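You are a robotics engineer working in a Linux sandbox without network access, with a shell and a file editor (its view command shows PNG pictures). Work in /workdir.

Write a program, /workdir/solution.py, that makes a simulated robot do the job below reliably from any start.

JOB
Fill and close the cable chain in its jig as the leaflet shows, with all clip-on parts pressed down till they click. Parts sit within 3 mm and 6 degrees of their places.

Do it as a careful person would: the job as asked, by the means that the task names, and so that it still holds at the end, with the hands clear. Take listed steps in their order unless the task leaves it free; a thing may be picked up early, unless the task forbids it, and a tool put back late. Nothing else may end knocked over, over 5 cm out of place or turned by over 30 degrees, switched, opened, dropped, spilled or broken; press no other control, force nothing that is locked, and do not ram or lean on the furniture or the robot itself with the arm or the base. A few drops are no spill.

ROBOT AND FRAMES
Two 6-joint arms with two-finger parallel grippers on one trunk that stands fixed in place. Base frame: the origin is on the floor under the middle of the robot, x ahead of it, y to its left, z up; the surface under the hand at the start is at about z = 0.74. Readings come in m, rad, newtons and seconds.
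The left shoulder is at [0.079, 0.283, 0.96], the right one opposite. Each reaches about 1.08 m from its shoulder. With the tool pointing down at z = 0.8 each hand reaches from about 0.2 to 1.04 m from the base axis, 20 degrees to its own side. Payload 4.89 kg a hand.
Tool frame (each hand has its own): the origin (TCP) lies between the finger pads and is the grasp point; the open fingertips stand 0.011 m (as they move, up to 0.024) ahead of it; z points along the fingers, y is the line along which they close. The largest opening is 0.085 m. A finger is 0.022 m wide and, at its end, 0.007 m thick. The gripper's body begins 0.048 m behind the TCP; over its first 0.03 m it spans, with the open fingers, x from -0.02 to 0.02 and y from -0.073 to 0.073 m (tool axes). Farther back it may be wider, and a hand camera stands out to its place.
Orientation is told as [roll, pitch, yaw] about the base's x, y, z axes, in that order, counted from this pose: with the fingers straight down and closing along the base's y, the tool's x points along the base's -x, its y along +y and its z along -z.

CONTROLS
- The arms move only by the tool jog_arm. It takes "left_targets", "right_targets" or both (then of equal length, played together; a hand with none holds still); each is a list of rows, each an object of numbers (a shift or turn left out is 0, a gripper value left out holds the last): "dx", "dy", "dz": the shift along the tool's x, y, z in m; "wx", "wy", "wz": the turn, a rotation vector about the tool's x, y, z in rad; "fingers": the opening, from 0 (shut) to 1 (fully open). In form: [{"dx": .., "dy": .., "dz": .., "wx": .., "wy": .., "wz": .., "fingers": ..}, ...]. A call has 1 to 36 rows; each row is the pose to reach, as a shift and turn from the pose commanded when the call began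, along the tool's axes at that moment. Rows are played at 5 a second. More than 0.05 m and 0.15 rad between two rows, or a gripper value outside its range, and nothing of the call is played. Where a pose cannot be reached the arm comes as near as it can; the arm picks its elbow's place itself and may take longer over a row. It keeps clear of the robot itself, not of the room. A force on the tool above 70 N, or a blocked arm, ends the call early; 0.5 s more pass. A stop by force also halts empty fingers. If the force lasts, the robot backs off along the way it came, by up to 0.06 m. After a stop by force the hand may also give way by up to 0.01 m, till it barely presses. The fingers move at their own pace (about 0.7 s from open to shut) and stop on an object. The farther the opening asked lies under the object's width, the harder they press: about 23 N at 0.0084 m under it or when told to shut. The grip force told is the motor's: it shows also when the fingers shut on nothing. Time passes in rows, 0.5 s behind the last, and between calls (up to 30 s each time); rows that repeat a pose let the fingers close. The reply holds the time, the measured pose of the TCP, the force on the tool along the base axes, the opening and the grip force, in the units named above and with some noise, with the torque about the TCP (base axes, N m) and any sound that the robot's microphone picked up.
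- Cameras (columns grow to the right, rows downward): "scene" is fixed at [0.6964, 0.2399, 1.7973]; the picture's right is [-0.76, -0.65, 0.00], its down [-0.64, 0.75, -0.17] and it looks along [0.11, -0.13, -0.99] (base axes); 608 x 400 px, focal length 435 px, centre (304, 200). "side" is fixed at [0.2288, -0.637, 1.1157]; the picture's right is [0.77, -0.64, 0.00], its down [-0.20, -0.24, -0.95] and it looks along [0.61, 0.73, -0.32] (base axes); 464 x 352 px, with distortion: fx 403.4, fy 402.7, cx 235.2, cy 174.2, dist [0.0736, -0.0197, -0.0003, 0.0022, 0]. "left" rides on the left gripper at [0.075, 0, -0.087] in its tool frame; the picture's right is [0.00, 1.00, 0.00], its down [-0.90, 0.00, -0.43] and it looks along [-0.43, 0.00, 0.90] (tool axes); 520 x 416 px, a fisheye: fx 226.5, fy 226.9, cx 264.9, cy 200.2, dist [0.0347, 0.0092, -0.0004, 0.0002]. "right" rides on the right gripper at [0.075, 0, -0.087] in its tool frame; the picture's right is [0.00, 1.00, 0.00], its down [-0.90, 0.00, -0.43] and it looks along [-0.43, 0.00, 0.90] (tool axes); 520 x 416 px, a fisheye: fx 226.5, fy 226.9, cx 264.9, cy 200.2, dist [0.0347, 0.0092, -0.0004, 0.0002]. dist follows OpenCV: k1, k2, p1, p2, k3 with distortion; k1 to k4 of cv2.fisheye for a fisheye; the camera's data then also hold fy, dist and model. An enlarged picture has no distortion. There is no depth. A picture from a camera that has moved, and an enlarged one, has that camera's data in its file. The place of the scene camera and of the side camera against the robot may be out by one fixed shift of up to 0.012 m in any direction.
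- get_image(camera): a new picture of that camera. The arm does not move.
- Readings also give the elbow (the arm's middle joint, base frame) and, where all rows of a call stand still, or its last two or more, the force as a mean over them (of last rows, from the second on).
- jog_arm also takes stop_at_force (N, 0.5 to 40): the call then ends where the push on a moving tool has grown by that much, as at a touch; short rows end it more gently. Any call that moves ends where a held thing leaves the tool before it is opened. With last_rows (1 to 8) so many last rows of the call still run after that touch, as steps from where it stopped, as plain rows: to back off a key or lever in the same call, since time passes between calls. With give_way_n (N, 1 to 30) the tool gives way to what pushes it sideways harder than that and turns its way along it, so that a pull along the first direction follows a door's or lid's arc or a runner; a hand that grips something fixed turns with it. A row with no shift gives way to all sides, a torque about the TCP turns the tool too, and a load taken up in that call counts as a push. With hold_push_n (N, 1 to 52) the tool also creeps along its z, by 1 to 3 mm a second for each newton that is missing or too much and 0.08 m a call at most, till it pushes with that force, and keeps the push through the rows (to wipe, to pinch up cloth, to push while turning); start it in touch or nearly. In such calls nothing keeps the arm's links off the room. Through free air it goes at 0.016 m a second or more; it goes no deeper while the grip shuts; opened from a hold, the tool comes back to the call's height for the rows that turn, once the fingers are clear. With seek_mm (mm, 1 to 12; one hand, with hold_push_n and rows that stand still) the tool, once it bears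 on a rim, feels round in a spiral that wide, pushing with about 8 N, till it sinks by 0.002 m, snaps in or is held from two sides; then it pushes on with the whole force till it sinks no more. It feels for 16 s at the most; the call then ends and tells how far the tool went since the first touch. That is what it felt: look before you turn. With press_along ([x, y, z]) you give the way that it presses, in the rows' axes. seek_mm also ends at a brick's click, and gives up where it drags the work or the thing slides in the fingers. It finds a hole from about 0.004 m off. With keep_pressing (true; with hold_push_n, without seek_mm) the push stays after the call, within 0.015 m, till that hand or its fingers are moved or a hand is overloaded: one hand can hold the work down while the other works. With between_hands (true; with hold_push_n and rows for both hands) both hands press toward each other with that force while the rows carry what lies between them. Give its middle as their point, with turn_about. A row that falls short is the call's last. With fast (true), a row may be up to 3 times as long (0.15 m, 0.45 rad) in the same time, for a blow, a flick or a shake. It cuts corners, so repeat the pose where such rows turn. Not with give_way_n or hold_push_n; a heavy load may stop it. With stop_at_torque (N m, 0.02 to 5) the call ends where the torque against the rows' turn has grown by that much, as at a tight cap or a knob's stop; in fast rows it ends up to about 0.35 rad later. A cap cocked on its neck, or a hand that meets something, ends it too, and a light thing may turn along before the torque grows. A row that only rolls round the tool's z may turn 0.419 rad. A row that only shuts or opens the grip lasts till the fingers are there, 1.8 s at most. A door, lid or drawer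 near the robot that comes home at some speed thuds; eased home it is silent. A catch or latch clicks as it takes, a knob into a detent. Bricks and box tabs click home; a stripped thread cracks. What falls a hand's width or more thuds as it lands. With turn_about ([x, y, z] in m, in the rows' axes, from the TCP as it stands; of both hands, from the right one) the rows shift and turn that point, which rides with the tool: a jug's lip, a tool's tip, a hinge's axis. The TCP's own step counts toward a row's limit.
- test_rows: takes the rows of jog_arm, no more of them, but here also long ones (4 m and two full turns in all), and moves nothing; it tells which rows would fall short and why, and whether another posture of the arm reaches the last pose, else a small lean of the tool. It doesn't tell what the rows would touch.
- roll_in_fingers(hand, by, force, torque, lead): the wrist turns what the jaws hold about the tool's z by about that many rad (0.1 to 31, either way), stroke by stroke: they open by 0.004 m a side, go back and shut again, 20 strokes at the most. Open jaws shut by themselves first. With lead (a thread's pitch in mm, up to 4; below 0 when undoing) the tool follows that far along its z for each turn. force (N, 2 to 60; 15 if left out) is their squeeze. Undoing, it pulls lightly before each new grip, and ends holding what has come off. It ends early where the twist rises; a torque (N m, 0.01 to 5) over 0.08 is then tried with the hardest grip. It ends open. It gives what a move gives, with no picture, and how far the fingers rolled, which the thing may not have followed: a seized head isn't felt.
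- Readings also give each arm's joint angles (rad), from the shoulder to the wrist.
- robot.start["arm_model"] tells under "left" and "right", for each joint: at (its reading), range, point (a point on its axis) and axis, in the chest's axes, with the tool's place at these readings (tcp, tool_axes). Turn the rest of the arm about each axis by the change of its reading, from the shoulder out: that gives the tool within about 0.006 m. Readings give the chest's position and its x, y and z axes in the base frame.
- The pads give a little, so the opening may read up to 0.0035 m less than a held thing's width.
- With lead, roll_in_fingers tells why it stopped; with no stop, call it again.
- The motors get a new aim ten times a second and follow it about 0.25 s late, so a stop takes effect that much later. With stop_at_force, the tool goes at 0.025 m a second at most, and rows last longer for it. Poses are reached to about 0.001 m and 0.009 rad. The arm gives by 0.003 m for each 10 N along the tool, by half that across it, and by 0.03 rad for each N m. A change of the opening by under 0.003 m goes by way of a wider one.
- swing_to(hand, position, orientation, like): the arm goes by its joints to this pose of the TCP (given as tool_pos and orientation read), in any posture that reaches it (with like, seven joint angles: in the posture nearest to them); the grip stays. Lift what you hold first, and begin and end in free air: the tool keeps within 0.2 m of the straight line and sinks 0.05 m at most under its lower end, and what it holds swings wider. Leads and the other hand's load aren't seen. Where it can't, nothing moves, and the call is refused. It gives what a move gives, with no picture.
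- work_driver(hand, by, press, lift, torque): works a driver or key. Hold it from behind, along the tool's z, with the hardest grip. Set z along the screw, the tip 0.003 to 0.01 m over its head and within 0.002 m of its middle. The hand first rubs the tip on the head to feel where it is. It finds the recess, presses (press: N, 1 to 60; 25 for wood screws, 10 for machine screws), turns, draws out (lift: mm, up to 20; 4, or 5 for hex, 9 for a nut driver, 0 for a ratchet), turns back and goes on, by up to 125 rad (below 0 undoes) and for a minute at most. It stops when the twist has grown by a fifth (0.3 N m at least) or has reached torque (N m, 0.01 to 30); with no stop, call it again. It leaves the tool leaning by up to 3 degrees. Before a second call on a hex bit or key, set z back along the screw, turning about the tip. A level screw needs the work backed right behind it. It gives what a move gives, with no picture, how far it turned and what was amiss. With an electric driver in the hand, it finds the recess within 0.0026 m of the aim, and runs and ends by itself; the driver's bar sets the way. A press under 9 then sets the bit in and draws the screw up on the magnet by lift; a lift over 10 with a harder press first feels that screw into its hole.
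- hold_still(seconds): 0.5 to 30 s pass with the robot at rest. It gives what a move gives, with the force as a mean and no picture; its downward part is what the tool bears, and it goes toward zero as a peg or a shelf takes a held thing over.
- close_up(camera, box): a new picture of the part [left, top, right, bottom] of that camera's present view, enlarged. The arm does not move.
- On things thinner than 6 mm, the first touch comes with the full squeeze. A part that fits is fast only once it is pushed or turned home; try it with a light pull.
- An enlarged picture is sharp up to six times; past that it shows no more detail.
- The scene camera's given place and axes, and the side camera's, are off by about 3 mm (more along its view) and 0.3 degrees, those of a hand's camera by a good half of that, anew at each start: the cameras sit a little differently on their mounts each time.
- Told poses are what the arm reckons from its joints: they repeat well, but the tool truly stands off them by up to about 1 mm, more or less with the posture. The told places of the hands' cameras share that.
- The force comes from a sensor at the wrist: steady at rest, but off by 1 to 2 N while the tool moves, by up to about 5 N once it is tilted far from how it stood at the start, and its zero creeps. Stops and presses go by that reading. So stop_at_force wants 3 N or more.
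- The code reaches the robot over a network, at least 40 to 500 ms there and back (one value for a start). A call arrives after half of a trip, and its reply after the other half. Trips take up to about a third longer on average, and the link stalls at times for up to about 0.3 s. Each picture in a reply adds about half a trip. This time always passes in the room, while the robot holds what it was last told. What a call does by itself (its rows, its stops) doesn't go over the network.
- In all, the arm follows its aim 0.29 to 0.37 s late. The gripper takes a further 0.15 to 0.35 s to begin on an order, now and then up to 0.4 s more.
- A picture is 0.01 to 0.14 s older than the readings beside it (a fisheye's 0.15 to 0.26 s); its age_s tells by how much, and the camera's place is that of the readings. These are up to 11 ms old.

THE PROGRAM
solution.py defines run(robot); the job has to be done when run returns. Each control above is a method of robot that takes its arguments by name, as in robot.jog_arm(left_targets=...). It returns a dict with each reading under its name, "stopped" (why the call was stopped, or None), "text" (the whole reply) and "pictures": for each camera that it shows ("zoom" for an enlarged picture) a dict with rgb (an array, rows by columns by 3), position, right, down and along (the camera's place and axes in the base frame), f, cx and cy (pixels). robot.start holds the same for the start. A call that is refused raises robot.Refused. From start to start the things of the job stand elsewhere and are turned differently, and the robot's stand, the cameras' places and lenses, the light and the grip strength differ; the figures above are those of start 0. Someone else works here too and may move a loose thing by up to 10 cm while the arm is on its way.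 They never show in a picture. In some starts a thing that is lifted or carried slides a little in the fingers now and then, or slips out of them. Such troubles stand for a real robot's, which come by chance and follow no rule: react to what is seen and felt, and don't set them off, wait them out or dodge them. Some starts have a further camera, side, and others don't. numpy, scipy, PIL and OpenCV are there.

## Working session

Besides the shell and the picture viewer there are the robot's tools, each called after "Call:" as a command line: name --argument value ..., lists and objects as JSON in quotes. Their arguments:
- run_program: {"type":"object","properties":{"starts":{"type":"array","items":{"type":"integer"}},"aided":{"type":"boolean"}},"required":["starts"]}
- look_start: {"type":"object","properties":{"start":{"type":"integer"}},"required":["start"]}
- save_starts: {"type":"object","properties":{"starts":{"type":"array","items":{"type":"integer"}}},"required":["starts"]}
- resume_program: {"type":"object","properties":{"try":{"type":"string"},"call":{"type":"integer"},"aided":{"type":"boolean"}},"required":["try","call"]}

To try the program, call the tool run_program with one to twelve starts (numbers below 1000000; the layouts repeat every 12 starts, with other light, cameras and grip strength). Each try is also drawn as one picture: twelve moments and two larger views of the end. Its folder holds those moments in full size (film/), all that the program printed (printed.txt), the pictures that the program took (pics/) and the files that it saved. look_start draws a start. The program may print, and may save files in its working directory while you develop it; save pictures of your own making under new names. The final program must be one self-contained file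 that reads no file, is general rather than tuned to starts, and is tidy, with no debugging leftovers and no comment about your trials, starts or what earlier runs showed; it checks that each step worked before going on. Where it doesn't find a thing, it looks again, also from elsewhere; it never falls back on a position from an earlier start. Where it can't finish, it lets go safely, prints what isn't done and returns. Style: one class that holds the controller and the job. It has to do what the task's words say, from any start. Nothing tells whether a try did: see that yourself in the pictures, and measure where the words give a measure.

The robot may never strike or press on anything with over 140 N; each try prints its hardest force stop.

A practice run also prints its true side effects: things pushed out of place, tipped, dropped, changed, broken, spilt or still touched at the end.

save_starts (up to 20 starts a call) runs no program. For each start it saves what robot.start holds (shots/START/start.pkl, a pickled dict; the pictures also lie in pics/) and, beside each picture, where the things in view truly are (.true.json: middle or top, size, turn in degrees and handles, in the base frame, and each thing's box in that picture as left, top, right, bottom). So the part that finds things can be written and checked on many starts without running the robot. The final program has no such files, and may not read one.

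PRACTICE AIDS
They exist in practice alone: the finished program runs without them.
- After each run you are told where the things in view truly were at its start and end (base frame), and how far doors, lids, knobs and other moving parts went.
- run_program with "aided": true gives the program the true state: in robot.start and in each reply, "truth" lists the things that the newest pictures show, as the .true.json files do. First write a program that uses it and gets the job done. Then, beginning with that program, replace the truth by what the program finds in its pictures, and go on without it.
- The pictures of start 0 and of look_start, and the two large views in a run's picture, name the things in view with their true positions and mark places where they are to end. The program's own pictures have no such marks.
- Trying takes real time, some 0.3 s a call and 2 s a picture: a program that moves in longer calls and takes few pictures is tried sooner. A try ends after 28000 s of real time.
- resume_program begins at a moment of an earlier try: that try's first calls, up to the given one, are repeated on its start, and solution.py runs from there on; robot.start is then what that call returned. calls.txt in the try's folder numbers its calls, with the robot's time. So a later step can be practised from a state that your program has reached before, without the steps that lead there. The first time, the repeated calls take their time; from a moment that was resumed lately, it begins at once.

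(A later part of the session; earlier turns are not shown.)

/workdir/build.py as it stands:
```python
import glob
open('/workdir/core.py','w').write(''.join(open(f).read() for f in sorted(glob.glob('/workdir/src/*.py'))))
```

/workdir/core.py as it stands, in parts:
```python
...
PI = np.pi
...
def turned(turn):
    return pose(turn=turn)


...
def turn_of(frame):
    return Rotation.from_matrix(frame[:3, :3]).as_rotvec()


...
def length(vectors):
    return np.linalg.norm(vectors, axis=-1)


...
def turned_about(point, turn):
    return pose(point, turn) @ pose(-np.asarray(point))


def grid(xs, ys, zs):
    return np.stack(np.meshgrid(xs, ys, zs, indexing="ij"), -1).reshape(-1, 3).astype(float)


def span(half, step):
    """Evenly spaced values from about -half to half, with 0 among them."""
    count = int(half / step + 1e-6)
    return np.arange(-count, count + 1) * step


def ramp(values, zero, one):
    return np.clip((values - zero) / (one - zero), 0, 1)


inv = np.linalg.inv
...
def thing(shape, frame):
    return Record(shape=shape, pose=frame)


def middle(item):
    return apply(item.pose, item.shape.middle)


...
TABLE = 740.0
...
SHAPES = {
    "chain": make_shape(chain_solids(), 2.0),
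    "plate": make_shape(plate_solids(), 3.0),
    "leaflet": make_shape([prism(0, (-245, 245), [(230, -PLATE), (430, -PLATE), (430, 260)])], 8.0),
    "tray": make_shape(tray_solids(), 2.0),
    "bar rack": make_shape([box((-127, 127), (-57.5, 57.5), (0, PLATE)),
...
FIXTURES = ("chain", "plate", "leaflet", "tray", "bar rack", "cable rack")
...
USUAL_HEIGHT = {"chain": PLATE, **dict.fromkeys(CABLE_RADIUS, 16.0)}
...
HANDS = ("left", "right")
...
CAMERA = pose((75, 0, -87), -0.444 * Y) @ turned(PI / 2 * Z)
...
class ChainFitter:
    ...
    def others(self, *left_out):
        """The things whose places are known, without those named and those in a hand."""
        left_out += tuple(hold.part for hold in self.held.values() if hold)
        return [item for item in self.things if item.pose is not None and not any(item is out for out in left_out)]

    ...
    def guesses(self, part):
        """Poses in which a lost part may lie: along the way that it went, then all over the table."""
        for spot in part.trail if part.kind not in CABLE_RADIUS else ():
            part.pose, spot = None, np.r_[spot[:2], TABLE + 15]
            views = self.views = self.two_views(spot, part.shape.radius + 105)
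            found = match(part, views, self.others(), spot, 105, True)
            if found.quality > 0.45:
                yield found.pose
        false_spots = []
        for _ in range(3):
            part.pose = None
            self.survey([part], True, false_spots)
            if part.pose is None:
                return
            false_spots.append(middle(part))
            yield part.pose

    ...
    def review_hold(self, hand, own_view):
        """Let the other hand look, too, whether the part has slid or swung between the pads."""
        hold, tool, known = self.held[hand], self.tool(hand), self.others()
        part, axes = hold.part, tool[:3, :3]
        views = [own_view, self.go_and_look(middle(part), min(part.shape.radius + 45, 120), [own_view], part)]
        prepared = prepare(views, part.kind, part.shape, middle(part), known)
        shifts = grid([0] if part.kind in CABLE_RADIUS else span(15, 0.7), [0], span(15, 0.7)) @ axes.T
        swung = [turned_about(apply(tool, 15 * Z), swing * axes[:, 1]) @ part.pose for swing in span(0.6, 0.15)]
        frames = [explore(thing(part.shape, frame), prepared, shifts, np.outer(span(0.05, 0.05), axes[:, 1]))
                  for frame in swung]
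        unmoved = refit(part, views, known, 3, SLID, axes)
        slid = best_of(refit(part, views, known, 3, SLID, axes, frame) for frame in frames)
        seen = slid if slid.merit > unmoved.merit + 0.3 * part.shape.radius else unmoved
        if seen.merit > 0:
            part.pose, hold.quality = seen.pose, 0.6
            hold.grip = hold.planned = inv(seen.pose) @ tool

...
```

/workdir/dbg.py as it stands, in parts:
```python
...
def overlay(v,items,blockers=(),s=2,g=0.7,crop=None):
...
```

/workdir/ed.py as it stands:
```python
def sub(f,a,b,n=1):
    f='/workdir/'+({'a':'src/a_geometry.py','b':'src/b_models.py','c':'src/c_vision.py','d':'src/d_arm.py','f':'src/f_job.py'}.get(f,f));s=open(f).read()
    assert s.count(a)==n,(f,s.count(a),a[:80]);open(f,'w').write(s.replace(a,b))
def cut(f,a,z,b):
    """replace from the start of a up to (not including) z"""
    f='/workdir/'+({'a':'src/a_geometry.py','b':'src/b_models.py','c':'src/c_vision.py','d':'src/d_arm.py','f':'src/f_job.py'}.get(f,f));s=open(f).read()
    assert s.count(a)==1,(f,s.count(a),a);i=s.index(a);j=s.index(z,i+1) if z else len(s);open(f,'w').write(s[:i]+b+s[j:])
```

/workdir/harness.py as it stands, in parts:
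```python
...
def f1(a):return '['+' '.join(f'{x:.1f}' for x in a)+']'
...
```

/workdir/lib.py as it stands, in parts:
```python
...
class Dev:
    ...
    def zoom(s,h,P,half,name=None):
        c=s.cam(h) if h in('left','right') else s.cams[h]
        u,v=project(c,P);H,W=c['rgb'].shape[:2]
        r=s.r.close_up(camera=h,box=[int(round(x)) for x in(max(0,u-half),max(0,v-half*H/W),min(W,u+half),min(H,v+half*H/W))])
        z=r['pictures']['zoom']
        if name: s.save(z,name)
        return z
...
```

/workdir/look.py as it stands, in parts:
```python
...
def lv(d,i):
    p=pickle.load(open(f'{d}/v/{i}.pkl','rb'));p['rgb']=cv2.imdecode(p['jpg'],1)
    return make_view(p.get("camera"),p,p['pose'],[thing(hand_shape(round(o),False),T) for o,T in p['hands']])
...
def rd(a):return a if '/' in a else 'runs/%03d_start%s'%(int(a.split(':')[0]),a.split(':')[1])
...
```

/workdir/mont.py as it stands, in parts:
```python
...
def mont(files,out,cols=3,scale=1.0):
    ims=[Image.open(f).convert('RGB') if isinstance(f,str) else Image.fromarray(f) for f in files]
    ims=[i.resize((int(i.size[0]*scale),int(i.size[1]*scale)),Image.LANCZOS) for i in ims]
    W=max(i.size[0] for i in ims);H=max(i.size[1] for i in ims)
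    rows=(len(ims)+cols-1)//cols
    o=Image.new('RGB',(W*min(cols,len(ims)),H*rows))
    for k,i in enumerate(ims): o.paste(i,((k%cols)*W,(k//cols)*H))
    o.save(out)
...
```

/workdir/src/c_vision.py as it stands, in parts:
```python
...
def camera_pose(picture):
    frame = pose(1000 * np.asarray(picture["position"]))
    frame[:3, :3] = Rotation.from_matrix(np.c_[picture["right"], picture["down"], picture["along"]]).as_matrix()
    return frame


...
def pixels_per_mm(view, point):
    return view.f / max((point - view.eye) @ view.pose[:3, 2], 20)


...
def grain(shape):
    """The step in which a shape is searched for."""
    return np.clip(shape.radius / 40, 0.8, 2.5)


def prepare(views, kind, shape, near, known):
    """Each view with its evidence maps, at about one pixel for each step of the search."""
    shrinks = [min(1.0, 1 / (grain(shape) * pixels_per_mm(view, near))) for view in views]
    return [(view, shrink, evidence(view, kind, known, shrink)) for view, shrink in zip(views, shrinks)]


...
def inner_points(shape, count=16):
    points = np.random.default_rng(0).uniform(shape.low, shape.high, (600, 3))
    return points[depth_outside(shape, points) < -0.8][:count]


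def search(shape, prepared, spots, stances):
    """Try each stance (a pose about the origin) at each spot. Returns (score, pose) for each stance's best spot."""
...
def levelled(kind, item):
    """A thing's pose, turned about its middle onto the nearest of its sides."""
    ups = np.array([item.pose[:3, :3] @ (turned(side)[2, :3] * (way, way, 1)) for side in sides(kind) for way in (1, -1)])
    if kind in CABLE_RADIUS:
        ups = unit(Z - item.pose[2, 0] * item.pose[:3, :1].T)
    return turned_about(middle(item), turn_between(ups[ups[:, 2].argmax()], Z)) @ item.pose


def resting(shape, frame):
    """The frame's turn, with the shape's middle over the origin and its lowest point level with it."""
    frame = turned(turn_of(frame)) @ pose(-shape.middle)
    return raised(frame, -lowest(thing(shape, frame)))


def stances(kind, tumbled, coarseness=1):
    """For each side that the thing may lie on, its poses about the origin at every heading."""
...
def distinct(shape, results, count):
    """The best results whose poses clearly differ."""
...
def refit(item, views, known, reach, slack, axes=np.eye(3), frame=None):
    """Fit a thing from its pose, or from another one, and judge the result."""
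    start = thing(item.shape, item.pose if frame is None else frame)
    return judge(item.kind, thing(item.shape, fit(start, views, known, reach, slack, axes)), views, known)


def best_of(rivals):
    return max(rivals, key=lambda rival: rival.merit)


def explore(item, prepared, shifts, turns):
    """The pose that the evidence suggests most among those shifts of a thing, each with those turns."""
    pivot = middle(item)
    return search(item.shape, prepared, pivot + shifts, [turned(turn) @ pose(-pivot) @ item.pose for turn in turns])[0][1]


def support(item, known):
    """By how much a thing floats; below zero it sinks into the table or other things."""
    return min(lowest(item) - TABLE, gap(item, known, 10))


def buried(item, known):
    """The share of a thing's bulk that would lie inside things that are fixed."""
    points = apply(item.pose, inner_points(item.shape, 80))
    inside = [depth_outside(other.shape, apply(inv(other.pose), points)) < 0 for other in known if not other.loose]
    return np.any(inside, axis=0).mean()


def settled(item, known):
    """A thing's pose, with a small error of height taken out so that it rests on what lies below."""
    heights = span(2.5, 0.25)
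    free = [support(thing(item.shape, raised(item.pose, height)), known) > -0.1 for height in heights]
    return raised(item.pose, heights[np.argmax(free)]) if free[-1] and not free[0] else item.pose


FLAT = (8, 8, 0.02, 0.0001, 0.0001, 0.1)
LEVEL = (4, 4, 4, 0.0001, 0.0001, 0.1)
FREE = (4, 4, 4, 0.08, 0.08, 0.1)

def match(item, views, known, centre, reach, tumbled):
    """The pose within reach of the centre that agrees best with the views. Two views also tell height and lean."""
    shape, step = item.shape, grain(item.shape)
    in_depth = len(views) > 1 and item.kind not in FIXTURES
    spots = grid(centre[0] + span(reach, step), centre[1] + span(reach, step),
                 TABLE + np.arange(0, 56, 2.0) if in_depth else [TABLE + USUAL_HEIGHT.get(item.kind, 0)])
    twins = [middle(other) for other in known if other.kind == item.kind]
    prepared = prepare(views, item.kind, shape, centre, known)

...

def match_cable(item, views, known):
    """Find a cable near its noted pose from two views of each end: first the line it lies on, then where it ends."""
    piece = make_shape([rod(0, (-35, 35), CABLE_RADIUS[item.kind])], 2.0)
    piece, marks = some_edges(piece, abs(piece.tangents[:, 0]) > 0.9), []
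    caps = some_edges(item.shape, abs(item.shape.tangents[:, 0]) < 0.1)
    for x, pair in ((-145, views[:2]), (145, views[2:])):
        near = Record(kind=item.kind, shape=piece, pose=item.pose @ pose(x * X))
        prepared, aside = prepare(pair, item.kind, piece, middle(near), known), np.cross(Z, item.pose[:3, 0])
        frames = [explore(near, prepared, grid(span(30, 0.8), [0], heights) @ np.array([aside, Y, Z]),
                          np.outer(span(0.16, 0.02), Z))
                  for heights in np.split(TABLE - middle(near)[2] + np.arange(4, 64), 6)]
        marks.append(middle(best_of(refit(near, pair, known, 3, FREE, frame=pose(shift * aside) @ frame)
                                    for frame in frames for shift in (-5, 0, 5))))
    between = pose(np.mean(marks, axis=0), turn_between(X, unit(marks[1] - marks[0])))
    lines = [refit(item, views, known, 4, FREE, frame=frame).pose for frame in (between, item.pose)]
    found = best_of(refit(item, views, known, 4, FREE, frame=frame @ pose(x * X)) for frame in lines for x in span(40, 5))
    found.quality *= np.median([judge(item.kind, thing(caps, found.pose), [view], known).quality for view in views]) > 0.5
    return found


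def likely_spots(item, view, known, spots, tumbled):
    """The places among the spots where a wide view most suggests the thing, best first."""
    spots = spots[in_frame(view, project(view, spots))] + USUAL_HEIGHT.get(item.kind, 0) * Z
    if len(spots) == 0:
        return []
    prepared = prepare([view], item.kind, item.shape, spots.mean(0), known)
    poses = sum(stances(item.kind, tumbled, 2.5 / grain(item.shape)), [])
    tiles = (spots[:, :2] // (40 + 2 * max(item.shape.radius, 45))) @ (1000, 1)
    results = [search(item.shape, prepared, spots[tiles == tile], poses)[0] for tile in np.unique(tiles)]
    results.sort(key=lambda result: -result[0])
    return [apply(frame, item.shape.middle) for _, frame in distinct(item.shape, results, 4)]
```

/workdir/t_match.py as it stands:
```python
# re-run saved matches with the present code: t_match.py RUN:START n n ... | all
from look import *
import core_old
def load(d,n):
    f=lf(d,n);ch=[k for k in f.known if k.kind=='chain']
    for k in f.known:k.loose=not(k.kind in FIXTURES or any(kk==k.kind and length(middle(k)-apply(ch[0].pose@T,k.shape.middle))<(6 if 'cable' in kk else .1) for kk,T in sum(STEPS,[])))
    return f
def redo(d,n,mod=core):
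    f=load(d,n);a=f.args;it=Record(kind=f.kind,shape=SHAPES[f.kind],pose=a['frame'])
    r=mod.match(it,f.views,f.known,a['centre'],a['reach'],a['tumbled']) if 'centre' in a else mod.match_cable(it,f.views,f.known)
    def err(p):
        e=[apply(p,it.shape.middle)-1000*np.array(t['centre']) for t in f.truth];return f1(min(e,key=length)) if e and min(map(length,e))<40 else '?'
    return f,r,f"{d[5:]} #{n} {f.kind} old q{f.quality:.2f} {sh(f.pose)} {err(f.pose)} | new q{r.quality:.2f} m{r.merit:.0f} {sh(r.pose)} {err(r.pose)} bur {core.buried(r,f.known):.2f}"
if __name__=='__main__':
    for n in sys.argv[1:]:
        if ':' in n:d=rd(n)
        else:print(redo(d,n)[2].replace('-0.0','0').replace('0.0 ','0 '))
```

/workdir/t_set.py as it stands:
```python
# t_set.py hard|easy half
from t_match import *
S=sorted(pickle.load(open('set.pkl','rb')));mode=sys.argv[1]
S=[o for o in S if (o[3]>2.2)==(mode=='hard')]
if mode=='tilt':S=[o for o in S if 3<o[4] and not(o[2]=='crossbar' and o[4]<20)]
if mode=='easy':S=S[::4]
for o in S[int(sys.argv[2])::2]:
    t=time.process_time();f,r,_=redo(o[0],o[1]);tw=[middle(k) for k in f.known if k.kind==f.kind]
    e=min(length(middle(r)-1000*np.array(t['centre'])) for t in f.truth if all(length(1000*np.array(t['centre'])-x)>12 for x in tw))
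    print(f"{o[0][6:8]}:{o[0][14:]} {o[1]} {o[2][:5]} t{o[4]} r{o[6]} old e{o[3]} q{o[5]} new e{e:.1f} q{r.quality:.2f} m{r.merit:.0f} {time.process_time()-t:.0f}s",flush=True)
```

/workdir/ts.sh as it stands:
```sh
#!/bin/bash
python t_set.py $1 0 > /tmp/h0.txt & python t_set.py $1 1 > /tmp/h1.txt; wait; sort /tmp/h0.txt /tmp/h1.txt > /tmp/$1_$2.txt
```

View /workdir/pics/a.png

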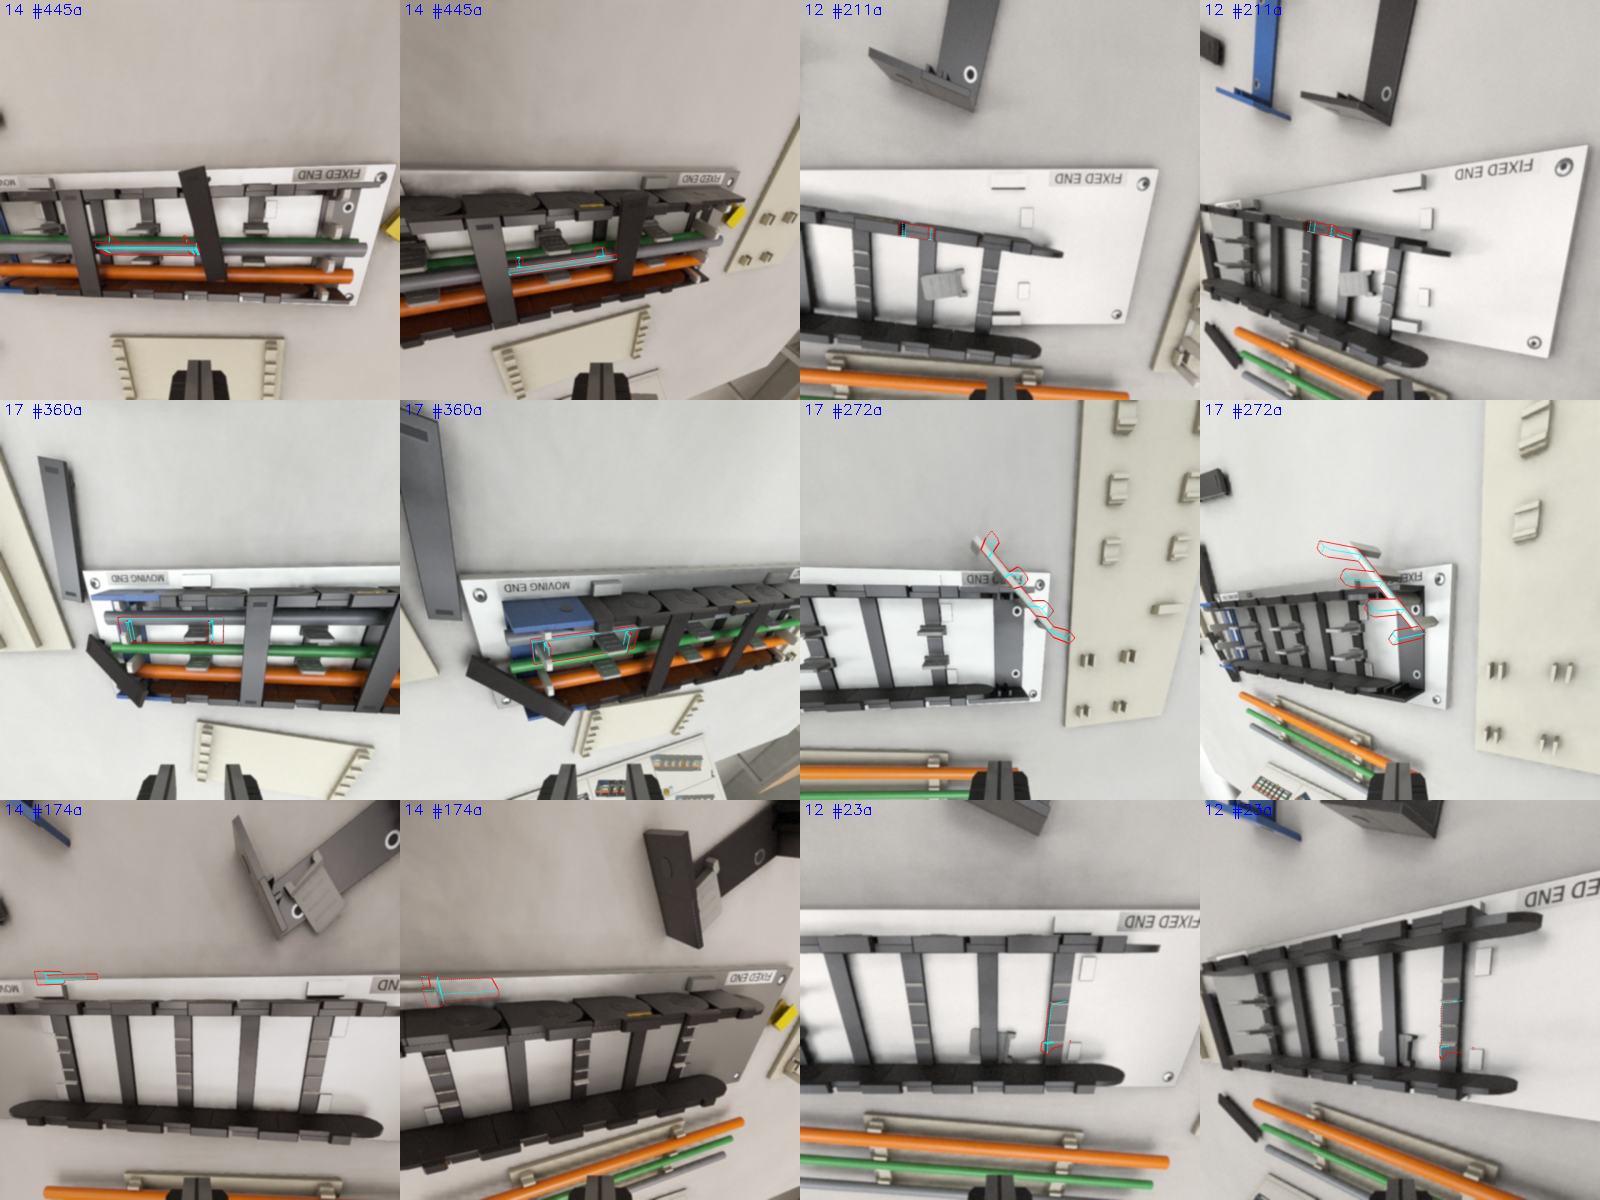

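```bash
cd /workdir && cat > e1.py <<'E'
from ed import *
sub('c','''def prepare(views, kind, shape, near, known):
    """Each view with its evidence maps, at about one pixel for each step of the search."""
    shrinks = [min(1.0, 1 / (grain(shape) * pixels_per_mm(view, near))) for view in views]''','''def prepare(views, kind, step, near, known):
    """Each view with its evidence maps, at about one pixel for each step of the search."""
    shrinks = [min(1.0, 1 / (step * pixels_per_mm(view, near))) for view in views]''')
sub('c','prepare(pair, item.kind, piece,','prepare(pair, item.kind, grain(piece),')
sub('c','prepare([view], item.kind, item.shape,','prepare([view], item.kind, grain(item.shape),')
sub('f','prepare(views, part.kind, part.shape,','prepare(views, part.kind, grain(part.shape),')
cut('c','def match(item,','def match_cable','''def spots_round(centre, reach, step, heights):
    return grid(centre[0] + span(reach, step), centre[1] + span(reach, step), TABLE + np.array(heights))


def askew(item, views, known, centre, reach):
    """Likely poses for a thing that may lean any way, from a coarse search."""
    step = 1.8 * grain(item.shape)
    poses = [resting(item.shape, turned(turn)) for turn in Rotation.random(2500, random_state=0).as_rotvec()]
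    results = search(item.shape, prepare(views, item.kind, step, centre, known),
                     spots_round(centre, reach, step, np.arange(0, 58, 3)), poses)
    return [frame for _, frame in distinct(item.shape, results, 10)]


def climb(shape, frame, prepared):
    """The pose near a rough one that the evidence suggests most."""
    size, step = shape.high - shape.low, grain(shape)
    turns = np.random.default_rng(0).uniform(-12, 12, (100, 3)) / np.sqrt(size @ size - size ** 2)
    shifts = grid(span(6 * step, step), span(6 * step, step), span(9, 1.5))
    for share in (1, 0.6):
        frame = explore(thing(shape, frame), prepared, shifts, [0 * X, *(share * turns @ frame[:3, :3].T)])
    return frame


def match(item, views, known, centre, reach, tumbled):
    """The pose within reach of the centre that agrees best with the views. Two views also tell height and lean."""
    shape, step = item.shape, grain(item.shape)
    in_depth = len(views) > 1 and item.kind not in FIXTURES
    spots = spots_round(centre, reach, step, np.arange(0, 56, 2) if in_depth else [USUAL_HEIGHT.get(item.kind, 0)])
    twins = [middle(other) for other in known if other.kind == item.kind]
    prepared = prepare(views, item.kind, step, centre, known)

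    def rival(frame, slack=FREE):
        found = refit(item, views, known, 3 * step, slack if in_depth else FLAT, frame=frame)
        doubt = 10 * any(length(middle(found) - twin) < 5 for twin in twins)
        if in_depth:
            doubt += max(0.0, abs(support(found, known)) - 1.5) + 12 * ramp(buried(found, known), 0.08, 0.4)
        found.merit, found.quality = found.merit - 0.4 * shape.radius * doubt, found.quality - 0.05 * doubt
        return found

    rough = [result for side in stances(item.kind, tumbled)
             for result in distinct(shape, search(shape, prepared, spots, side), 3)]
    rough.sort(key=lambda result: -result[0])
    frames = [frame for score, frame in rough[:10] if score > 0.7 * rough[0][0]]
    best = best_of(rival(frame) for frame in frames + [item.pose] * (item.pose is not None))
    if in_depth:
        if best.quality < 0.8:
            frames += askew(item, views, known, centre, reach) if tumbled else []
            best = best_of([best, *(rival(climb(shape, frame, prepared)) for frame in frames)])
        bulk = np.median(inner_points(shape, 200), axis=0)
        best = best_of([best, *(rival(best.pose @ turned_about(bulk, PI * axis)) for axis in (X, Y))])
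        level = rival(levelled(item.kind, best), LEVEL)
        best = level if level.merit > 0.93 * best.merit else best
        best.pose = settled(best, known)
    return best


''')
E
python e1.py && python build.py && time ./ts.sh hard 2; cut -d' ' -f1-5,9- /tmp/hard_2.txt | paste - <(cut -d' ' -f10-12 /tmp/hard_1.txt)
```

```text
14:1 300 separ t72 r20 new e1.9 q0.82 m129 9s	e2.5 q0.80 m124
14:3 198 separ t0 r20 new e1.9 q0.61 m60 8s	e1.9 q0.61 m60
14:3 260 comb t0 r105 new e73.0 q0.46 m111 15s	e70.5 q0.49 m107
15:12 211 separ t79 r105 new e47.4 q0.65 m48 17s	e43.9 q0.68 m47
15:12 213 separ t79 r105 new e62.0 q0.59 m53 17s	e60.7 q0.61 m66
15:12 218 separ t79 r20 new e8.0 q0.39 m4 8s	e7.9 q0.48 m19
15:12 221 separ t79 r105 new e47.1 q0.60 m38 17s	e61.8 q0.54 m62
15:12 224 separ t79 r105 new e49.3 q0.55 m49 17s	e48.3 q0.60 m47
15:14 174 separ t96 r105 new e21.8 q0.30 m-6 16s	e168.0 q0.42 m-3
15:17 183 separ t0 r105 new e1.1 q0.63 m62 16s	e17.0 q0.48 m19
18:12 17 separ t95 r105 new e62.6 q0.63 m45 14s	e23.8 q0.48 m16
18:12 18 separ t95 r20 new e3.6 q0.75 m112 7s	e3.6 q0.75 m113
18:12 23 separ t95 r105 new e139.2 q0.45 m25 14s	e53.1 q0.44 m-6
19:12 322 comb t0 r105 new e115.6 q0.60 m142 13s	e131.6 q0.56 m91
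19:12 323 comb t0 r105 new e2.3 q0.53 m177 12s	e4.5 q0.57 m201
19:13 350 cross t0 r105 new e1.3 q0.62 m322 12s	e3.5 q0.35 m119
19:14 445 cross t19 r105 new e55.6 q0.58 m156 12s	e55.9 q0.56 m139
19:14 447 cross t19 r105 new e178.5 q0.56 m112 12s	e189.3 q0.71 m95
19:14 470 cross t19 r105 new e55.4 q0.56 m153 12s	e55.2 q0.57 m148
19:14 472 cross t19 r105 new e173.6 q0.55 m122 12s	e179.1 q0.61 m118
19:14 477 cross t20 r105 new e67.1 q0.62 m180 13s	e67.1 q0.62 m180
19:14 479 cross t20 r105 new e175.5 q0.57 m120 12s	e185.5 q0.67 m78
19:17 272 comb t180 r105 new e1.5 q0.77 m225 13s	e33.2 q0.45 m45
19:17 273 comb t180 r105 new e49.4 q0.43 m36 13s	e44.3 q0.43 m-14
19:17 289 comb t180 r105 new e1.8 q0.76 m194 13s	e2.9 q0.71 m130
19:17 360 cross t32 r105 new e68.1 q0.59 m96 12s	e68.1 q0.59 m96
19:17 362 cross t32 r105 new e2.3 q0.70 m383 12s	e66.4 q0.46 m49
19:17 369 cross t32 r20 new e0.3 q0.74 m382 8s	e19.5 q0.20 m-36
19:17 375 cross t32 r20 new e0.7 q0.80 m359 8s	e5.6 q0.58 m229
19:17 390 cross t32 r105 new e145.7 q0.41 m-11 12s	e145.7 q0.41 m-11
19:17 392 cross t32 r105 new e0.7 q0.85 m462 11s	e51.3 q0.49 m59
19:17 400 cross t32 r20 new e0.4 q0.80 m372 8s	e0.4 q0.80 m370
19:17 408 cross t32 r105 new e79.2 q0.48 m-14 12s	e78.0 q0.47 m-8
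19:17 410 cross t32 r105 new e0.3 q0.85 m457 12s	e52.0 q0.50 m102
19:17 418 cross t32 r20 new e0.5 q0.78 m347 8s	e3.0 q0.49 m222
19:17 442 cross t32 r105 new e70.6 q0.54 m76 12s	e70.6 q0.54 m76
19:17 444 cross t32 r105 new e0.5 q0.71 m390 12s	e68.0 q0.45 m55
19:17 451 cross t32 r20 new e0.5 q0.73 m365 8s	e16.5 q0.14 m-56
19:17 457 cross t32 r20 new e0.3 q0.81 m348 8s	e0.4 q0.81 m348
19:20 200 separ t67 r105 new e0.6 q0.82 m155 14s	e0.6 q0.82 m155
19:20 226 separ t0 r20 new e2.3 q0.67 m77 6s	e2.3 q0.67 m77
19:20 366 cross t0 r105 new e0.6 q0.68 m373 10s	e0.6 q0.67 m371
19:20 389 cross t37 r105 new e122.8 q0.28 m150 11s	e134.3 q0.22 m96
19:20 500 cross t7 r105 new e78.5 q0.43 m224 12s	e88.5 q0.41 m193
19:21 178 separ t0 r20 new e2.6 q0.71 m45 7s	e2.6 q0.58 m24
19:21 186 separ t0 r20 new e2.5 q0.71 m49 6s	e2.5 q0.58 m27
19:21 314 cross t90 r105 new e0.8 q0.74 m264 11s	e3.1 q0.67 m235
real	4m44.633s
user	9m0.576s
sys	0m2.852s
```

```bash
cd /workdir && cat > e1.py <<'E'
from ed import *
sub('c','''def match_cable(''','''def match_widely(item, views, known, centre):
    """The best match in four quarters round the centre, each of which the cameras see from another angle."""
    return best_of(match(item, views, known, centre + corner, 54, True) for corner in grid((-52, 52), (-52, 52), [0]))


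def match_cable(''')
sub('f','found = match(part, views, self.others(), spot, 105, True)','found = match_widely(part, views, self.others(), spot)')
sub('t_match.py',"    r=mod.match(it","    r=mod.match_widely(it,f.views,f.known,a['centre']) if a.get('reach')==105 else mod.match(it")
sub('t_set.py',"if mode=='easy'","if mode=='wide':S=[o for o in sorted(pickle.load(open('set.pkl','rb'))) if (o[0][6:8]+o[0][14:],o[1]) in [('143',260),('1514',174),('1912',322),('1912',323),('1914',445),('1914',447),('1917',273),('1917',360),('1917',390),('1917',408),('1917',442),('1920',389)]]\nif mode=='easy'")
E
python e1.py && python build.py && time ./ts.sh wide 1; cut -d' ' -f1-5,9- /tmp/wide_1.txt
```

```text
14:3 260 comb t0 r105 new e0.8 q0.79 m276 33s
15:14 174 separ t96 r105 new e0.8 q0.81 m120 31s
19:12 322 comb t0 r105 new e0.1 q0.80 m275 42s
19:12 323 comb t0 r105 new e0.3 q0.85 m297 42s
19:14 445 cross t19 r105 new e55.6 q0.58 m157 42s
19:14 447 cross t19 r105 new e57.7 q0.75 m215 41s
19:17 273 comb t180 r105 new e1.5 q0.82 m252 33s
19:17 360 cross t32 r105 new e0.2 q0.67 m269 40s
19:17 390 cross t32 r105 new e0.8 q0.65 m264 40s
19:17 408 cross t32 r105 new e0.4 q0.68 m263 40s
19:17 442 cross t32 r105 new e0.2 q0.63 m260 40s
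19:20 389 cross t37 r105 new e14.2 q0.35 m141 40s
real	3m55.925s
user	7m43.187s
sys	0m0.772s
```

```bash
cd /workdir && cat > t.py <<'E'
from t_match import *
ims=[]
for a,n in (('19:20',389),('19:14',445)):
    f=load(rd(a),n);c=f.args['centre'];t=min(f.truth,key=lambda t:abs(t['tilt']-28)+length(1000*np.array(t['centre'])-c)/50);p=1000*np.array(t['centre']);print(p,t['tilt'],t['yaw'],c)
    it=Record(kind=f.kind,shape=SHAPES[f.kind],pose=None);r=match(it,f.views,f.known,p,20,True);print(sh(r.pose),r.quality,r.merit,middle(r)-p,buried(r,f.known),support(r,f.known),[f1(middle(k)) for k in f.known if k.kind=='crossbar'])
    for v in f.views:ims.append(cv2.resize(overlay(v,[r],f.known,2,crop=400),(400,400)))
mont(ims,'pics/a.png',4,1)
E
python t.py
```

```text
[ 880. -274.  774.] 37 -79.0 [ 890.71 -256.95  755.  ]
[883.8 -273.4 769.6][-36.9 0.1 100.8] 0.6901768381051528 291.2632224907059 [ 0.23 -0.07  0.49] 0.0 -0.5984354838302295 ['[755.8 -315.5 746.0]', '[870.1 -100.2 783.5]', '[869.9 -250.2 783.5]', '[870.0 -200.2 783.5]']
[856. 160. 781.] 19 99.0 [870.36 149.8  755.  ]
[854.0 160.5 776.0][15.8 -7.5 99.6] 0.6045393506158615 236.8799353946086 [-0.27  0.05  0.84] 0.0 -0.03992025906057606 ['[1027.1 -175.9 746.1]', '[770.9 -74.4 746.0]', '[869.9 49.8 783.3]', '[866.6 -162.9 758.6]']
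```

View /workdir/pics/a.png

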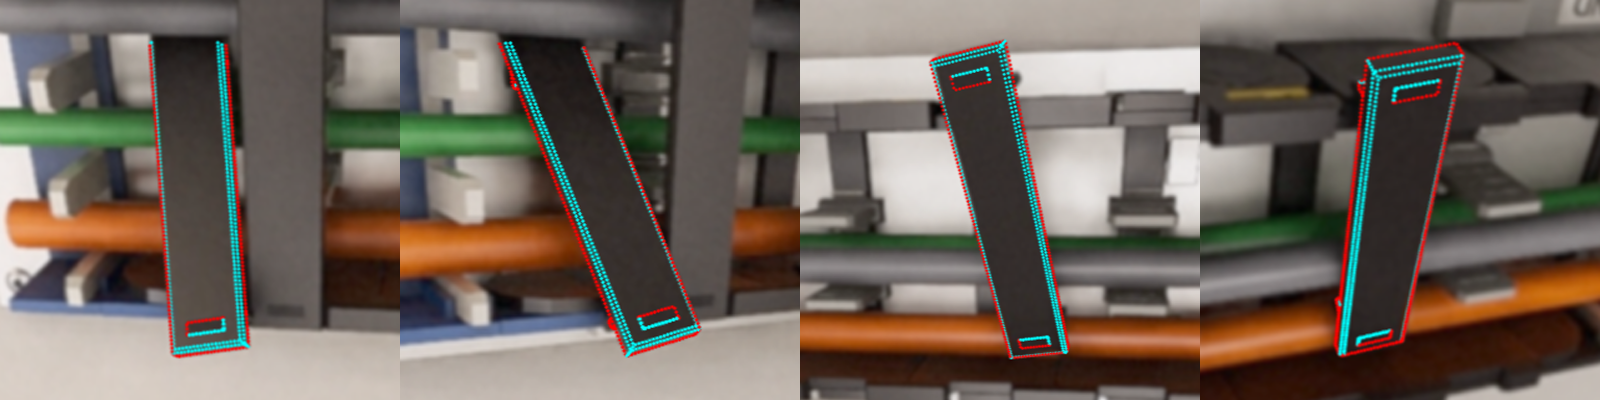

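```bash
cd /workdir && cat > e1.py <<'E'
from ed import *
sub('c','''    return [frame for _, frame in distinct(item.shape, results, 10)]
''','''    results = [(score, frame) for score, frame in results[:500] if buried(thing(item.shape, frame), known) < 0.25]
    return [frame for _, frame in distinct(item.shape, results, 12)]
''')
E
python e1.py && python build.py && (python t_match.py 19:20 389 386 | cut -d'|' -f2 & python t_match.py 19:14 445 447| cut -d'|' -f2; wait); python look.py 19:14 313a; python t_match.py 19:14 313
```

```text
 new q0.58 m157 [862.9 106.1 772.1][-5.4 60.6 -6.1] ? bur 0.00
 new q0.75 m215 [862.4 103.5 772.3][0.1 -46.9 -180.0] ? bur 0.00
 new q0.35 m141 [875.8 -270.4 781.0][0 0 -91.1] [-4.2 3.6 13.1] bur 0.04
 new q0.51 m145 [831.3 -43.2 784.2][0 0 -176.6] ? bur 0.01
019_start14 #313 grey cable old q0.27 [1058.2 142.0 761.2][-1.1 0 92.9] [0.2 1.0 -0.8] | new q0.27 m571 [1058.2 142.1 761.2][-1.5 0 92.9] [0.2 1.1 -0.8] bur 0.00
```

View /workdir/pics/a.png

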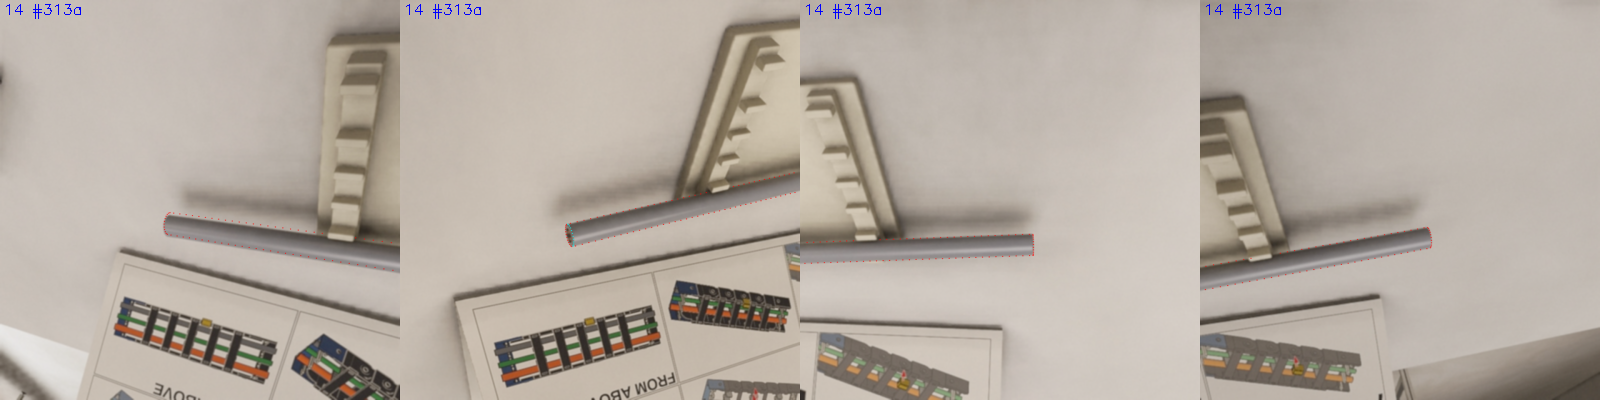

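```bash
cd /workdir && ls runs/019_start14/pics | sed -n '1,6p' ; ls runs/019_start14/pics | wc -l; sed -n 462,467p runs/019_start14/calls.txt | cut -c1-200; cat > t.py <<'E'
from look import *
import json
for d in sorted(glob.glob('runs/01[49]_*')):
    ids=sorted(int(p.split('/')[-1][:-4]) for p in glob.glob(d+'/v/[0-9]*.pkl'))
    V=[(i,pickle.load(open(f'{d}/v/{i}.pkl','rb'))) for i in ids]
    J=[json.load(open(p)) for p in sorted(glob.glob(d+'/pics/*zoom*.json')) if 'true' not in p]
    out=[]
    for i,v in V:
        if v['camera']=='scene':continue
        m=[j for j in J if abs(j['cx']-v['cx'])<.06 and abs(j['cy']-v['cy'])<.06 and abs(j['f']-v['f'])<.06]
        if not m:continue
        T=v['hands'][HANDS.index(v['camera'])][1]
        j=min(m,key=lambda j:length(1000*np.array(j['position'])-v['pose'][:3,3]));D=inv(T@CAMERA)@camera_pose(j)
        out.append((i,v['camera'],np.r_[D[:3,3],np.degrees(turn_of(D))]))
    for h in HANDS:
        A=np.array([o[2] for o in out if o[1]==h]);I=[o[0] for o in out if o[1]==h]
        if len(A):
            A-=np.median(A,0);print(d,h,len(A),[(i,f1(a)) for i,a in zip(I,A) if length(a[:3])>.5 or length(a[3:])>.15][:4])
E
python t.py
```

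```text
000_left.json
000_left.png
000_right.json
000_right.png
000_scene.json
000_scene.png
1146
462 1084.5 s close_up
463 1090.9 s jog_arm
464 1091.0 s close_up
465 1096.7 s jog_arm
466 1102.1 s jog_arm
467 1102.3 s close_up
runs/014_start1 left 75 [(9, '[0.6 0.4 0.5 0.1 -0.1 -0.0]'), (45, '[-0.2 -0.1 0.5 -0.0 0.0 0.0]'), (46, '[-0.2 -0.1 0.5 -0.0 0.0 0.0]'), (47, '[-0.2 -0.1 0.5 -0.0 0.0 0.0]')]
runs/014_start1 right 220 [(16, '[0.2 -0.8 -0.2 -0.0 0.1 0.0]'), (20, '[-0.5 -0.2 -0.0 0.1 -0.1 0.0]'), (57, '[0.2 -0.6 -0.2 0.0 0.1 0.1]'), (62, '[-0.7 0.3 -0.4 0.1 -0.1 0.0]')]
runs/014_start10 left 116 [(47, '[-0.4 0.1 0.2 0.2 -0.0 -0.0]'), (54, '[1.3 0.7 1.6 -0.2 -0.5 -0.3]'), (75, '[2.1 -1.5 2.1 -0.3 -0.5 -0.1]'), (79, '[-0.5 -0.1 0.1 -0.1 0.2 -0.0]')]
runs/014_start10 right 35 [(18, '[0.4 0.7 0.1 0.1 0.1 0.1]'), (20, '[-0.3 0.4 -0.4 -0.0 0.1 -0.0]'), (195, '[-0.3 -0.7 -0.3 0.1 -0.0 0.0]'), (200, '[0.8 0.3 0.2 -0.1 0.1 0.0]')]
runs/014_start11 left 57 [(9, '[-0.5 0.0 -0.4 -0.1 0.1 -0.1]'), (11, '[0.6 0.1 -0.0 0.0 -0.0 0.0]'), (77, '[-0.2 -0.5 -0.0 -0.1 0.1 0.0]'), (94, '[-0.6 1.0 0.7 0.1 0.1 0.1]')]
runs/014_start11 right 89 [(15, '[-0.5 -0.0 0.2 -0.0 -0.0 -0.0]'), (18, '[0.3 0.8 -0.1 0.0 0.1 -0.0]'), (22, '[0.7 -0.8 -0.6 0.0 0.0 -0.0]'), (109, '[0.7 -0.9 -0.2 0.1 0.0 -0.0]')]
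runs/014_start3 left 52 [(11, '[0.0 -0.6 0.1 -0.1 0.1 -0.0]'), (54, '[0.0 0.0 -0.2 -0.1 -0.1 -0.0]'), (56, '[0.0 0.2 -0.0 -0.1 -0.1 -0.0]'), (73, '[-0.7 0.3 0.3 -0.0 0.1 0.0]')]
runs/014_start3 right 111 [(16, '[-0.5 0.4 0.4 -0.1 -0.1 -0.1]'), (20, '[1.0 0.3 0.0 -0.0 -0.0 0.0]'), (88, '[-0.6 0.6 0.4 -0.1 -0.1 -0.0]'), (93, '[0.6 0.3 0.3 -0.1 0.1 0.0]')]
runs/014_start4 left 29 [(9, '[0.3 0.2 -0.2 0.0 -0.2 -0.1]'), (43, '[-0.7 0.1 0.3 -0.1 0.1 0.0]'), (52, '[-0.3 0.2 -0.6 -0.0 0.0 -0.0]'), (54, '[-0.4 0.1 0.3 -0.0 0.0 0.0]')]
runs/014_start4 right 123 [(16, '[-0.1 1.1 -0.2 -0.0 0.1 0.0]'), (18, '[-0.1 -0.4 -0.1 -0.1 0.1 0.0]'), (20, '[0.9 -0.5 -0.1 0.0 -0.0 0.0]'), (67, '[0.0 1.0 0.2 0.1 0.1 0.0]')]
runs/014_start6 left 50 [(180, '[0.5 -0.0 0.0 -0.0 0.0 0.1]'), (206, '[0.6 0.0 0.2 0.1 0.0 0.1]'), (215, '[0.1 0.4 -0.9 0.0 -0.0 -0.0]'), (231, '[0.8 -0.1 -0.2 0.1 0.0 -0.0]')]
runs/014_start6 right 103 [(16, '[1.2 -0.6 0.3 0.0 -0.1 -0.0]'), (20, '[-0.3 -0.4 -0.2 0.0 -0.1 0.0]'), (85, '[-0.5 -0.9 -0.5 -0.1 -0.1 0.0]'), (90, '[-0.5 -0.5 -0.2 -0.1 -0.0 -0.0]')]
runs/014_start7 left 61 [(9, '[0.7 0.0 -0.2 -0.0 0.1 -0.0]'), (40, '[0.4 0.4 -0.2 0.1 0.0 -0.0]'), (44, '[0.5 -0.1 -0.0 -0.1 -0.0 -0.0]'), (49, '[-0.1 0.2 0.3 0.1 -0.1 -0.1]')]
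runs/014_start7 right 113 [(16, '[0.7 -0.3 0.1 0.1 -0.1 0.0]'), (20, '[-0.2 -0.8 -0.1 -0.1 -0.1 -0.0]'), (106, '[1.2 -0.3 -0.1 0.1 -0.1 -0.1]'), (123, '[0.9 -0.6 -0.4 0.1 -0.1 -0.1]')]
runs/019_start12 left 224 [(9, '[-0.2 -0.6 0.0 -0.1 -0.1 -0.1]'), (13, '[0.4 -0.1 0.4 0.0 0.1 0.0]'), (41, '[-0.5 -0.1 -0.2 -0.0 0.0 -0.0]'), (43, '[-0.4 0.4 -0.1 0.1 -0.0 -0.0]')]
runs/019_start12 right 61 [(18, '[-0.5 0.7 0.3 -0.0 -0.0 -0.0]'), (20, '[-0.4 0.4 -0.1 0.0 -0.0 0.0]'), (84, '[0.4 -0.2 -0.4 -0.0 -0.0 0.1]'), (180, '[1.2 0.0 0.0 -0.0 0.0 -0.0]')]
runs/019_start13 left 59 [(172, '[-0.3 -0.2 -0.7 0.1 0.0 -0.0]'), (176, '[0.1 -0.1 -0.1 -0.1 0.1 0.1]'), (178, '[-0.1 -0.1 -0.5 0.1 0.0 0.0]'), (190, '[0.3 -0.0 0.1 0.1 -0.1 -0.1]')]
runs/019_start13 right 161 [(16, '[-0.1 0.9 -0.0 0.1 0.1 0.0]'), (20, '[0.9 0.0 0.0 0.0 -0.0 -0.0]'), (45, '[-0.1 0.9 0.4 0.0 -0.0 -0.0]'), (50, '[1.2 0.3 -0.0 -0.1 -0.0 0.0]')]
runs/019_start14 left 343 [(9, '[-0.6 -0.0 0.1 -0.1 0.1 -0.0]'), (11, '[0.5 0.3 0.3 -0.0 -0.0 0.1]'), (13, '[0.0 0.8 0.2 0.0 0.0 -0.0]'), (43, '[-0.7 0.7 0.1 0.0 0.0 -0.1]')]
runs/019_start14 right 120 [(18, '[-0.1 -0.5 -0.7 0.1 -0.0 0.0]'), (200, '[0.1 0.2 0.6 -0.1 -0.0 0.0]'), (207, '[-0.3 -0.9 -0.4 0.0 0.0 0.0]'), (209, '[0.2 -0.6 -0.4 -0.0 -0.0 0.0]')]
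runs/019_start17 left 228 [(40, '[-0.1 0.6 -0.8 0.1 -0.1 -0.0]'), (51, '[0.3 0.2 -0.5 0.0 -0.1 0.0]'), (57, '[-0.5 0.3 -0.1 0.0 -0.0 0.0]'), (74, '[0.3 -0.4 0.3 -0.1 -0.1 -0.0]')]
runs/019_start17 right 93 [(18, '[-0.2 1.1 0.5 0.0 -0.0 -0.1]'), (207, '[0.8 0.1 -0.2 -0.1 0.1 0.0]'), (233, '[1.1 -0.2 0.0 -0.1 0.0 -0.0]'), (238, '[0.8 -0.2 0.1 -0.1 0.1 0.0]')]
runs/019_start20 left 162 [(9, '[0.4 0.2 0.3 0.0 -0.1 0.0]'), (11, '[-0.0 -0.2 -0.1 -0.1 -0.1 -0.1]'), (40, '[-0.7 -0.2 0.2 0.0 0.1 0.0]'), (137, '[-0.8 0.5 -0.1 0.1 -0.2 -0.1]')]
runs/019_start20 right 301 [(16, '[-1.0 0.2 -0.2 0.1 -0.0 0.1]'), (20, '[0.2 0.7 0.5 -0.2 -0.1 -0.0]'), (45, '[0.6 1.3 0.6 0.0 -0.2 -0.1]'), (50, '[0.5 1.1 0.4 -0.0 -0.1 -0.1]')]
runs/019_start21 left 73 [(11, '[0.5 0.1 0.2 0.0 -0.0 0.0]'), (40, '[0.5 0.2 -0.1 -0.0 -0.1 0.0]'), (78, '[-0.4 0.2 0.0 0.1 0.0 -0.0]'), (80, '[-0.3 0.5 0.2 -0.1 -0.1 -0.0]')]
runs/019_start21 right 136 [(16, '[0.8 -0.1 -0.1 0.0 0.0 -0.0]'), (104, '[0.4 -0.4 0.1 -0.1 0.1 -0.0]'), (110, '[-0.2 -0.2 -0.5 0.1 -0.0 0.0]'), (112, '[-0.4 -0.3 -0.3 0.0 0.1 0.1]')]
```

```bash
cd /workdir && sed -i 's/if length(a\[:3\])>.5 or length(a\[3:\])>.15\]\[:4\]/if length(a[:3])>2.5 or length(a[3:])>.6][:6]/' t.py && python t.py | grep -v "\[\]" | cut -c6-260; python - <<'E'
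import json,glob
for d in ('runs/019_start14','runs/014_start10'):
    print([json.load(open(p)).get('age_s') for p in sorted(glob.glob(d+'/pics/*zoom.json'))[20:28]])
E
```

```text
014_start1 right 220 [(91, '[-2.9 1.1 -0.7 0.8 0.4 0.5]'), (94, '[-1.6 0.2 -0.8 0.4 -0.0 0.7]'), (96, '[-1.3 -0.3 -0.7 0.3 -0.1 0.7]'), (98, '[-2.5 0.3 -0.7 0.6 0.2 0.3]'), (102, '[-2.7 0.9 -0.7 0.7 0.4 0.9]'), (104, '[-2.5 0.3 -0.5 0.4 0.3 0.8]')]
014_start10 left 116 [(54, '[1.3 0.7 1.6 -0.2 -0.5 -0.3]'), (75, '[2.1 -1.5 2.1 -0.3 -0.5 -0.1]'), (99, '[0.3 -0.9 2.7 -0.7 -0.4 -0.6]'), (122, '[-0.1 2.1 -0.1 1.0 1.0 0.4]'), (141, '[-0.9 -0.8 1.9 -0.7 0.1 -0.5]')]
014_start10 right 35 [(423, '[-0.6 1.6 1.6 1.3 -0.0 -1.2]')]
014_start11 left 57 [(482, '[2.7 1.3 -0.9 0.3 -0.4 0.4]')]
014_start11 right 89 [(197, '[-0.1 -0.4 -0.5 -0.1 0.6 0.3]'), (288, '[1.2 -0.4 -0.8 -0.4 -0.4 0.5]')]
014_start4 right 123 [(444, '[-0.4 -1.1 -0.5 -0.7 0.3 -0.4]')]
014_start6 right 103 [(153, '[-1.5 0.8 -1.0 0.0 -0.3 -0.7]'), (261, '[1.1 0.4 -1.6 -0.4 -0.2 0.4]')]
014_start7 right 113 [(174, '[0.0 0.5 1.0 -0.6 -0.4 -0.0]'), (233, '[-0.0 -1.4 1.3 -0.3 -0.3 -0.7]')]
019_start12 left 224 [(54, '[0.4 0.2 1.9 -0.4 -0.7 -0.9]'), (92, '[-0.9 -0.5 0.1 -0.4 0.7 0.0]'), (220, '[-0.5 -0.9 3.0 -0.9 0.3 -0.4]'), (899, '[-1.4 -1.3 2.2 -0.1 0.0 -0.0]')]
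019_start12 right 61 [(308, '[0.4 0.3 0.1 -0.5 0.4 -0.4]')]
019_start14 left 343 [(76, '[2.1 2.3 -1.9 1.0 -0.9 0.1]'), (97, '[-0.6 1.3 -2.0 0.7 0.1 0.5]'), (158, '[-0.7 0.4 -1.1 0.3 0.6 0.3]'), (1150, '[-0.7 0.2 -0.4 0.4 0.7 0.2]'), (1154, '[0.7 1.8 -3.0 0.8 -0.1 0.0]'), (1160, '[0.5 2.1 -0.8 0.8 -0.2 -0.4]')]
019_start14 right 120 [(875, '[1.3 0.9 -0.6 0.4 -0.6 -0.0]'), (890, '[0.8 -0.5 -1.4 0.0 -0.1 1.1]'), (1117, '[-0.4 0.1 -2.0 -0.7 -0.1 -0.0]'), (1122, '[0.0 -1.2 -1.6 -0.4 -0.5 0.2]')]
019_start17 left 228 [(108, '[0.2 -0.0 0.9 0.4 -0.5 -0.2]'), (135, '[-0.0 -0.7 0.5 -1.1 0.1 -0.5]'), (394, '[1.4 1.5 -0.2 -0.4 -0.5 0.1]')]
019_start17 right 93 [(984, '[1.6 2.2 0.5 0.3 -0.3 -0.2]'), (990, '[1.7 2.3 2.1 0.4 -0.2 0.3]')]
019_start20 right 301 [(412, '[-0.4 2.5 -1.2 0.6 -0.3 -0.1]'), (474, '[1.2 2.6 1.1 0.3 0.3 -0.4]'), (649, '[-0.0 0.3 -0.1 -0.7 -0.4 -0.1]')]
019_start21 left 73 [(159, '[-0.3 3.9 -2.1 3.1 0.0 -0.2]')]
[0.048, 0.09, 0.096, 0.088, 0.067, 0.075, 0.212, 0.213]
[0.117, 0.112, 0.101, 0.109, 0.102, 0.117, 0.151, 0.183]
```

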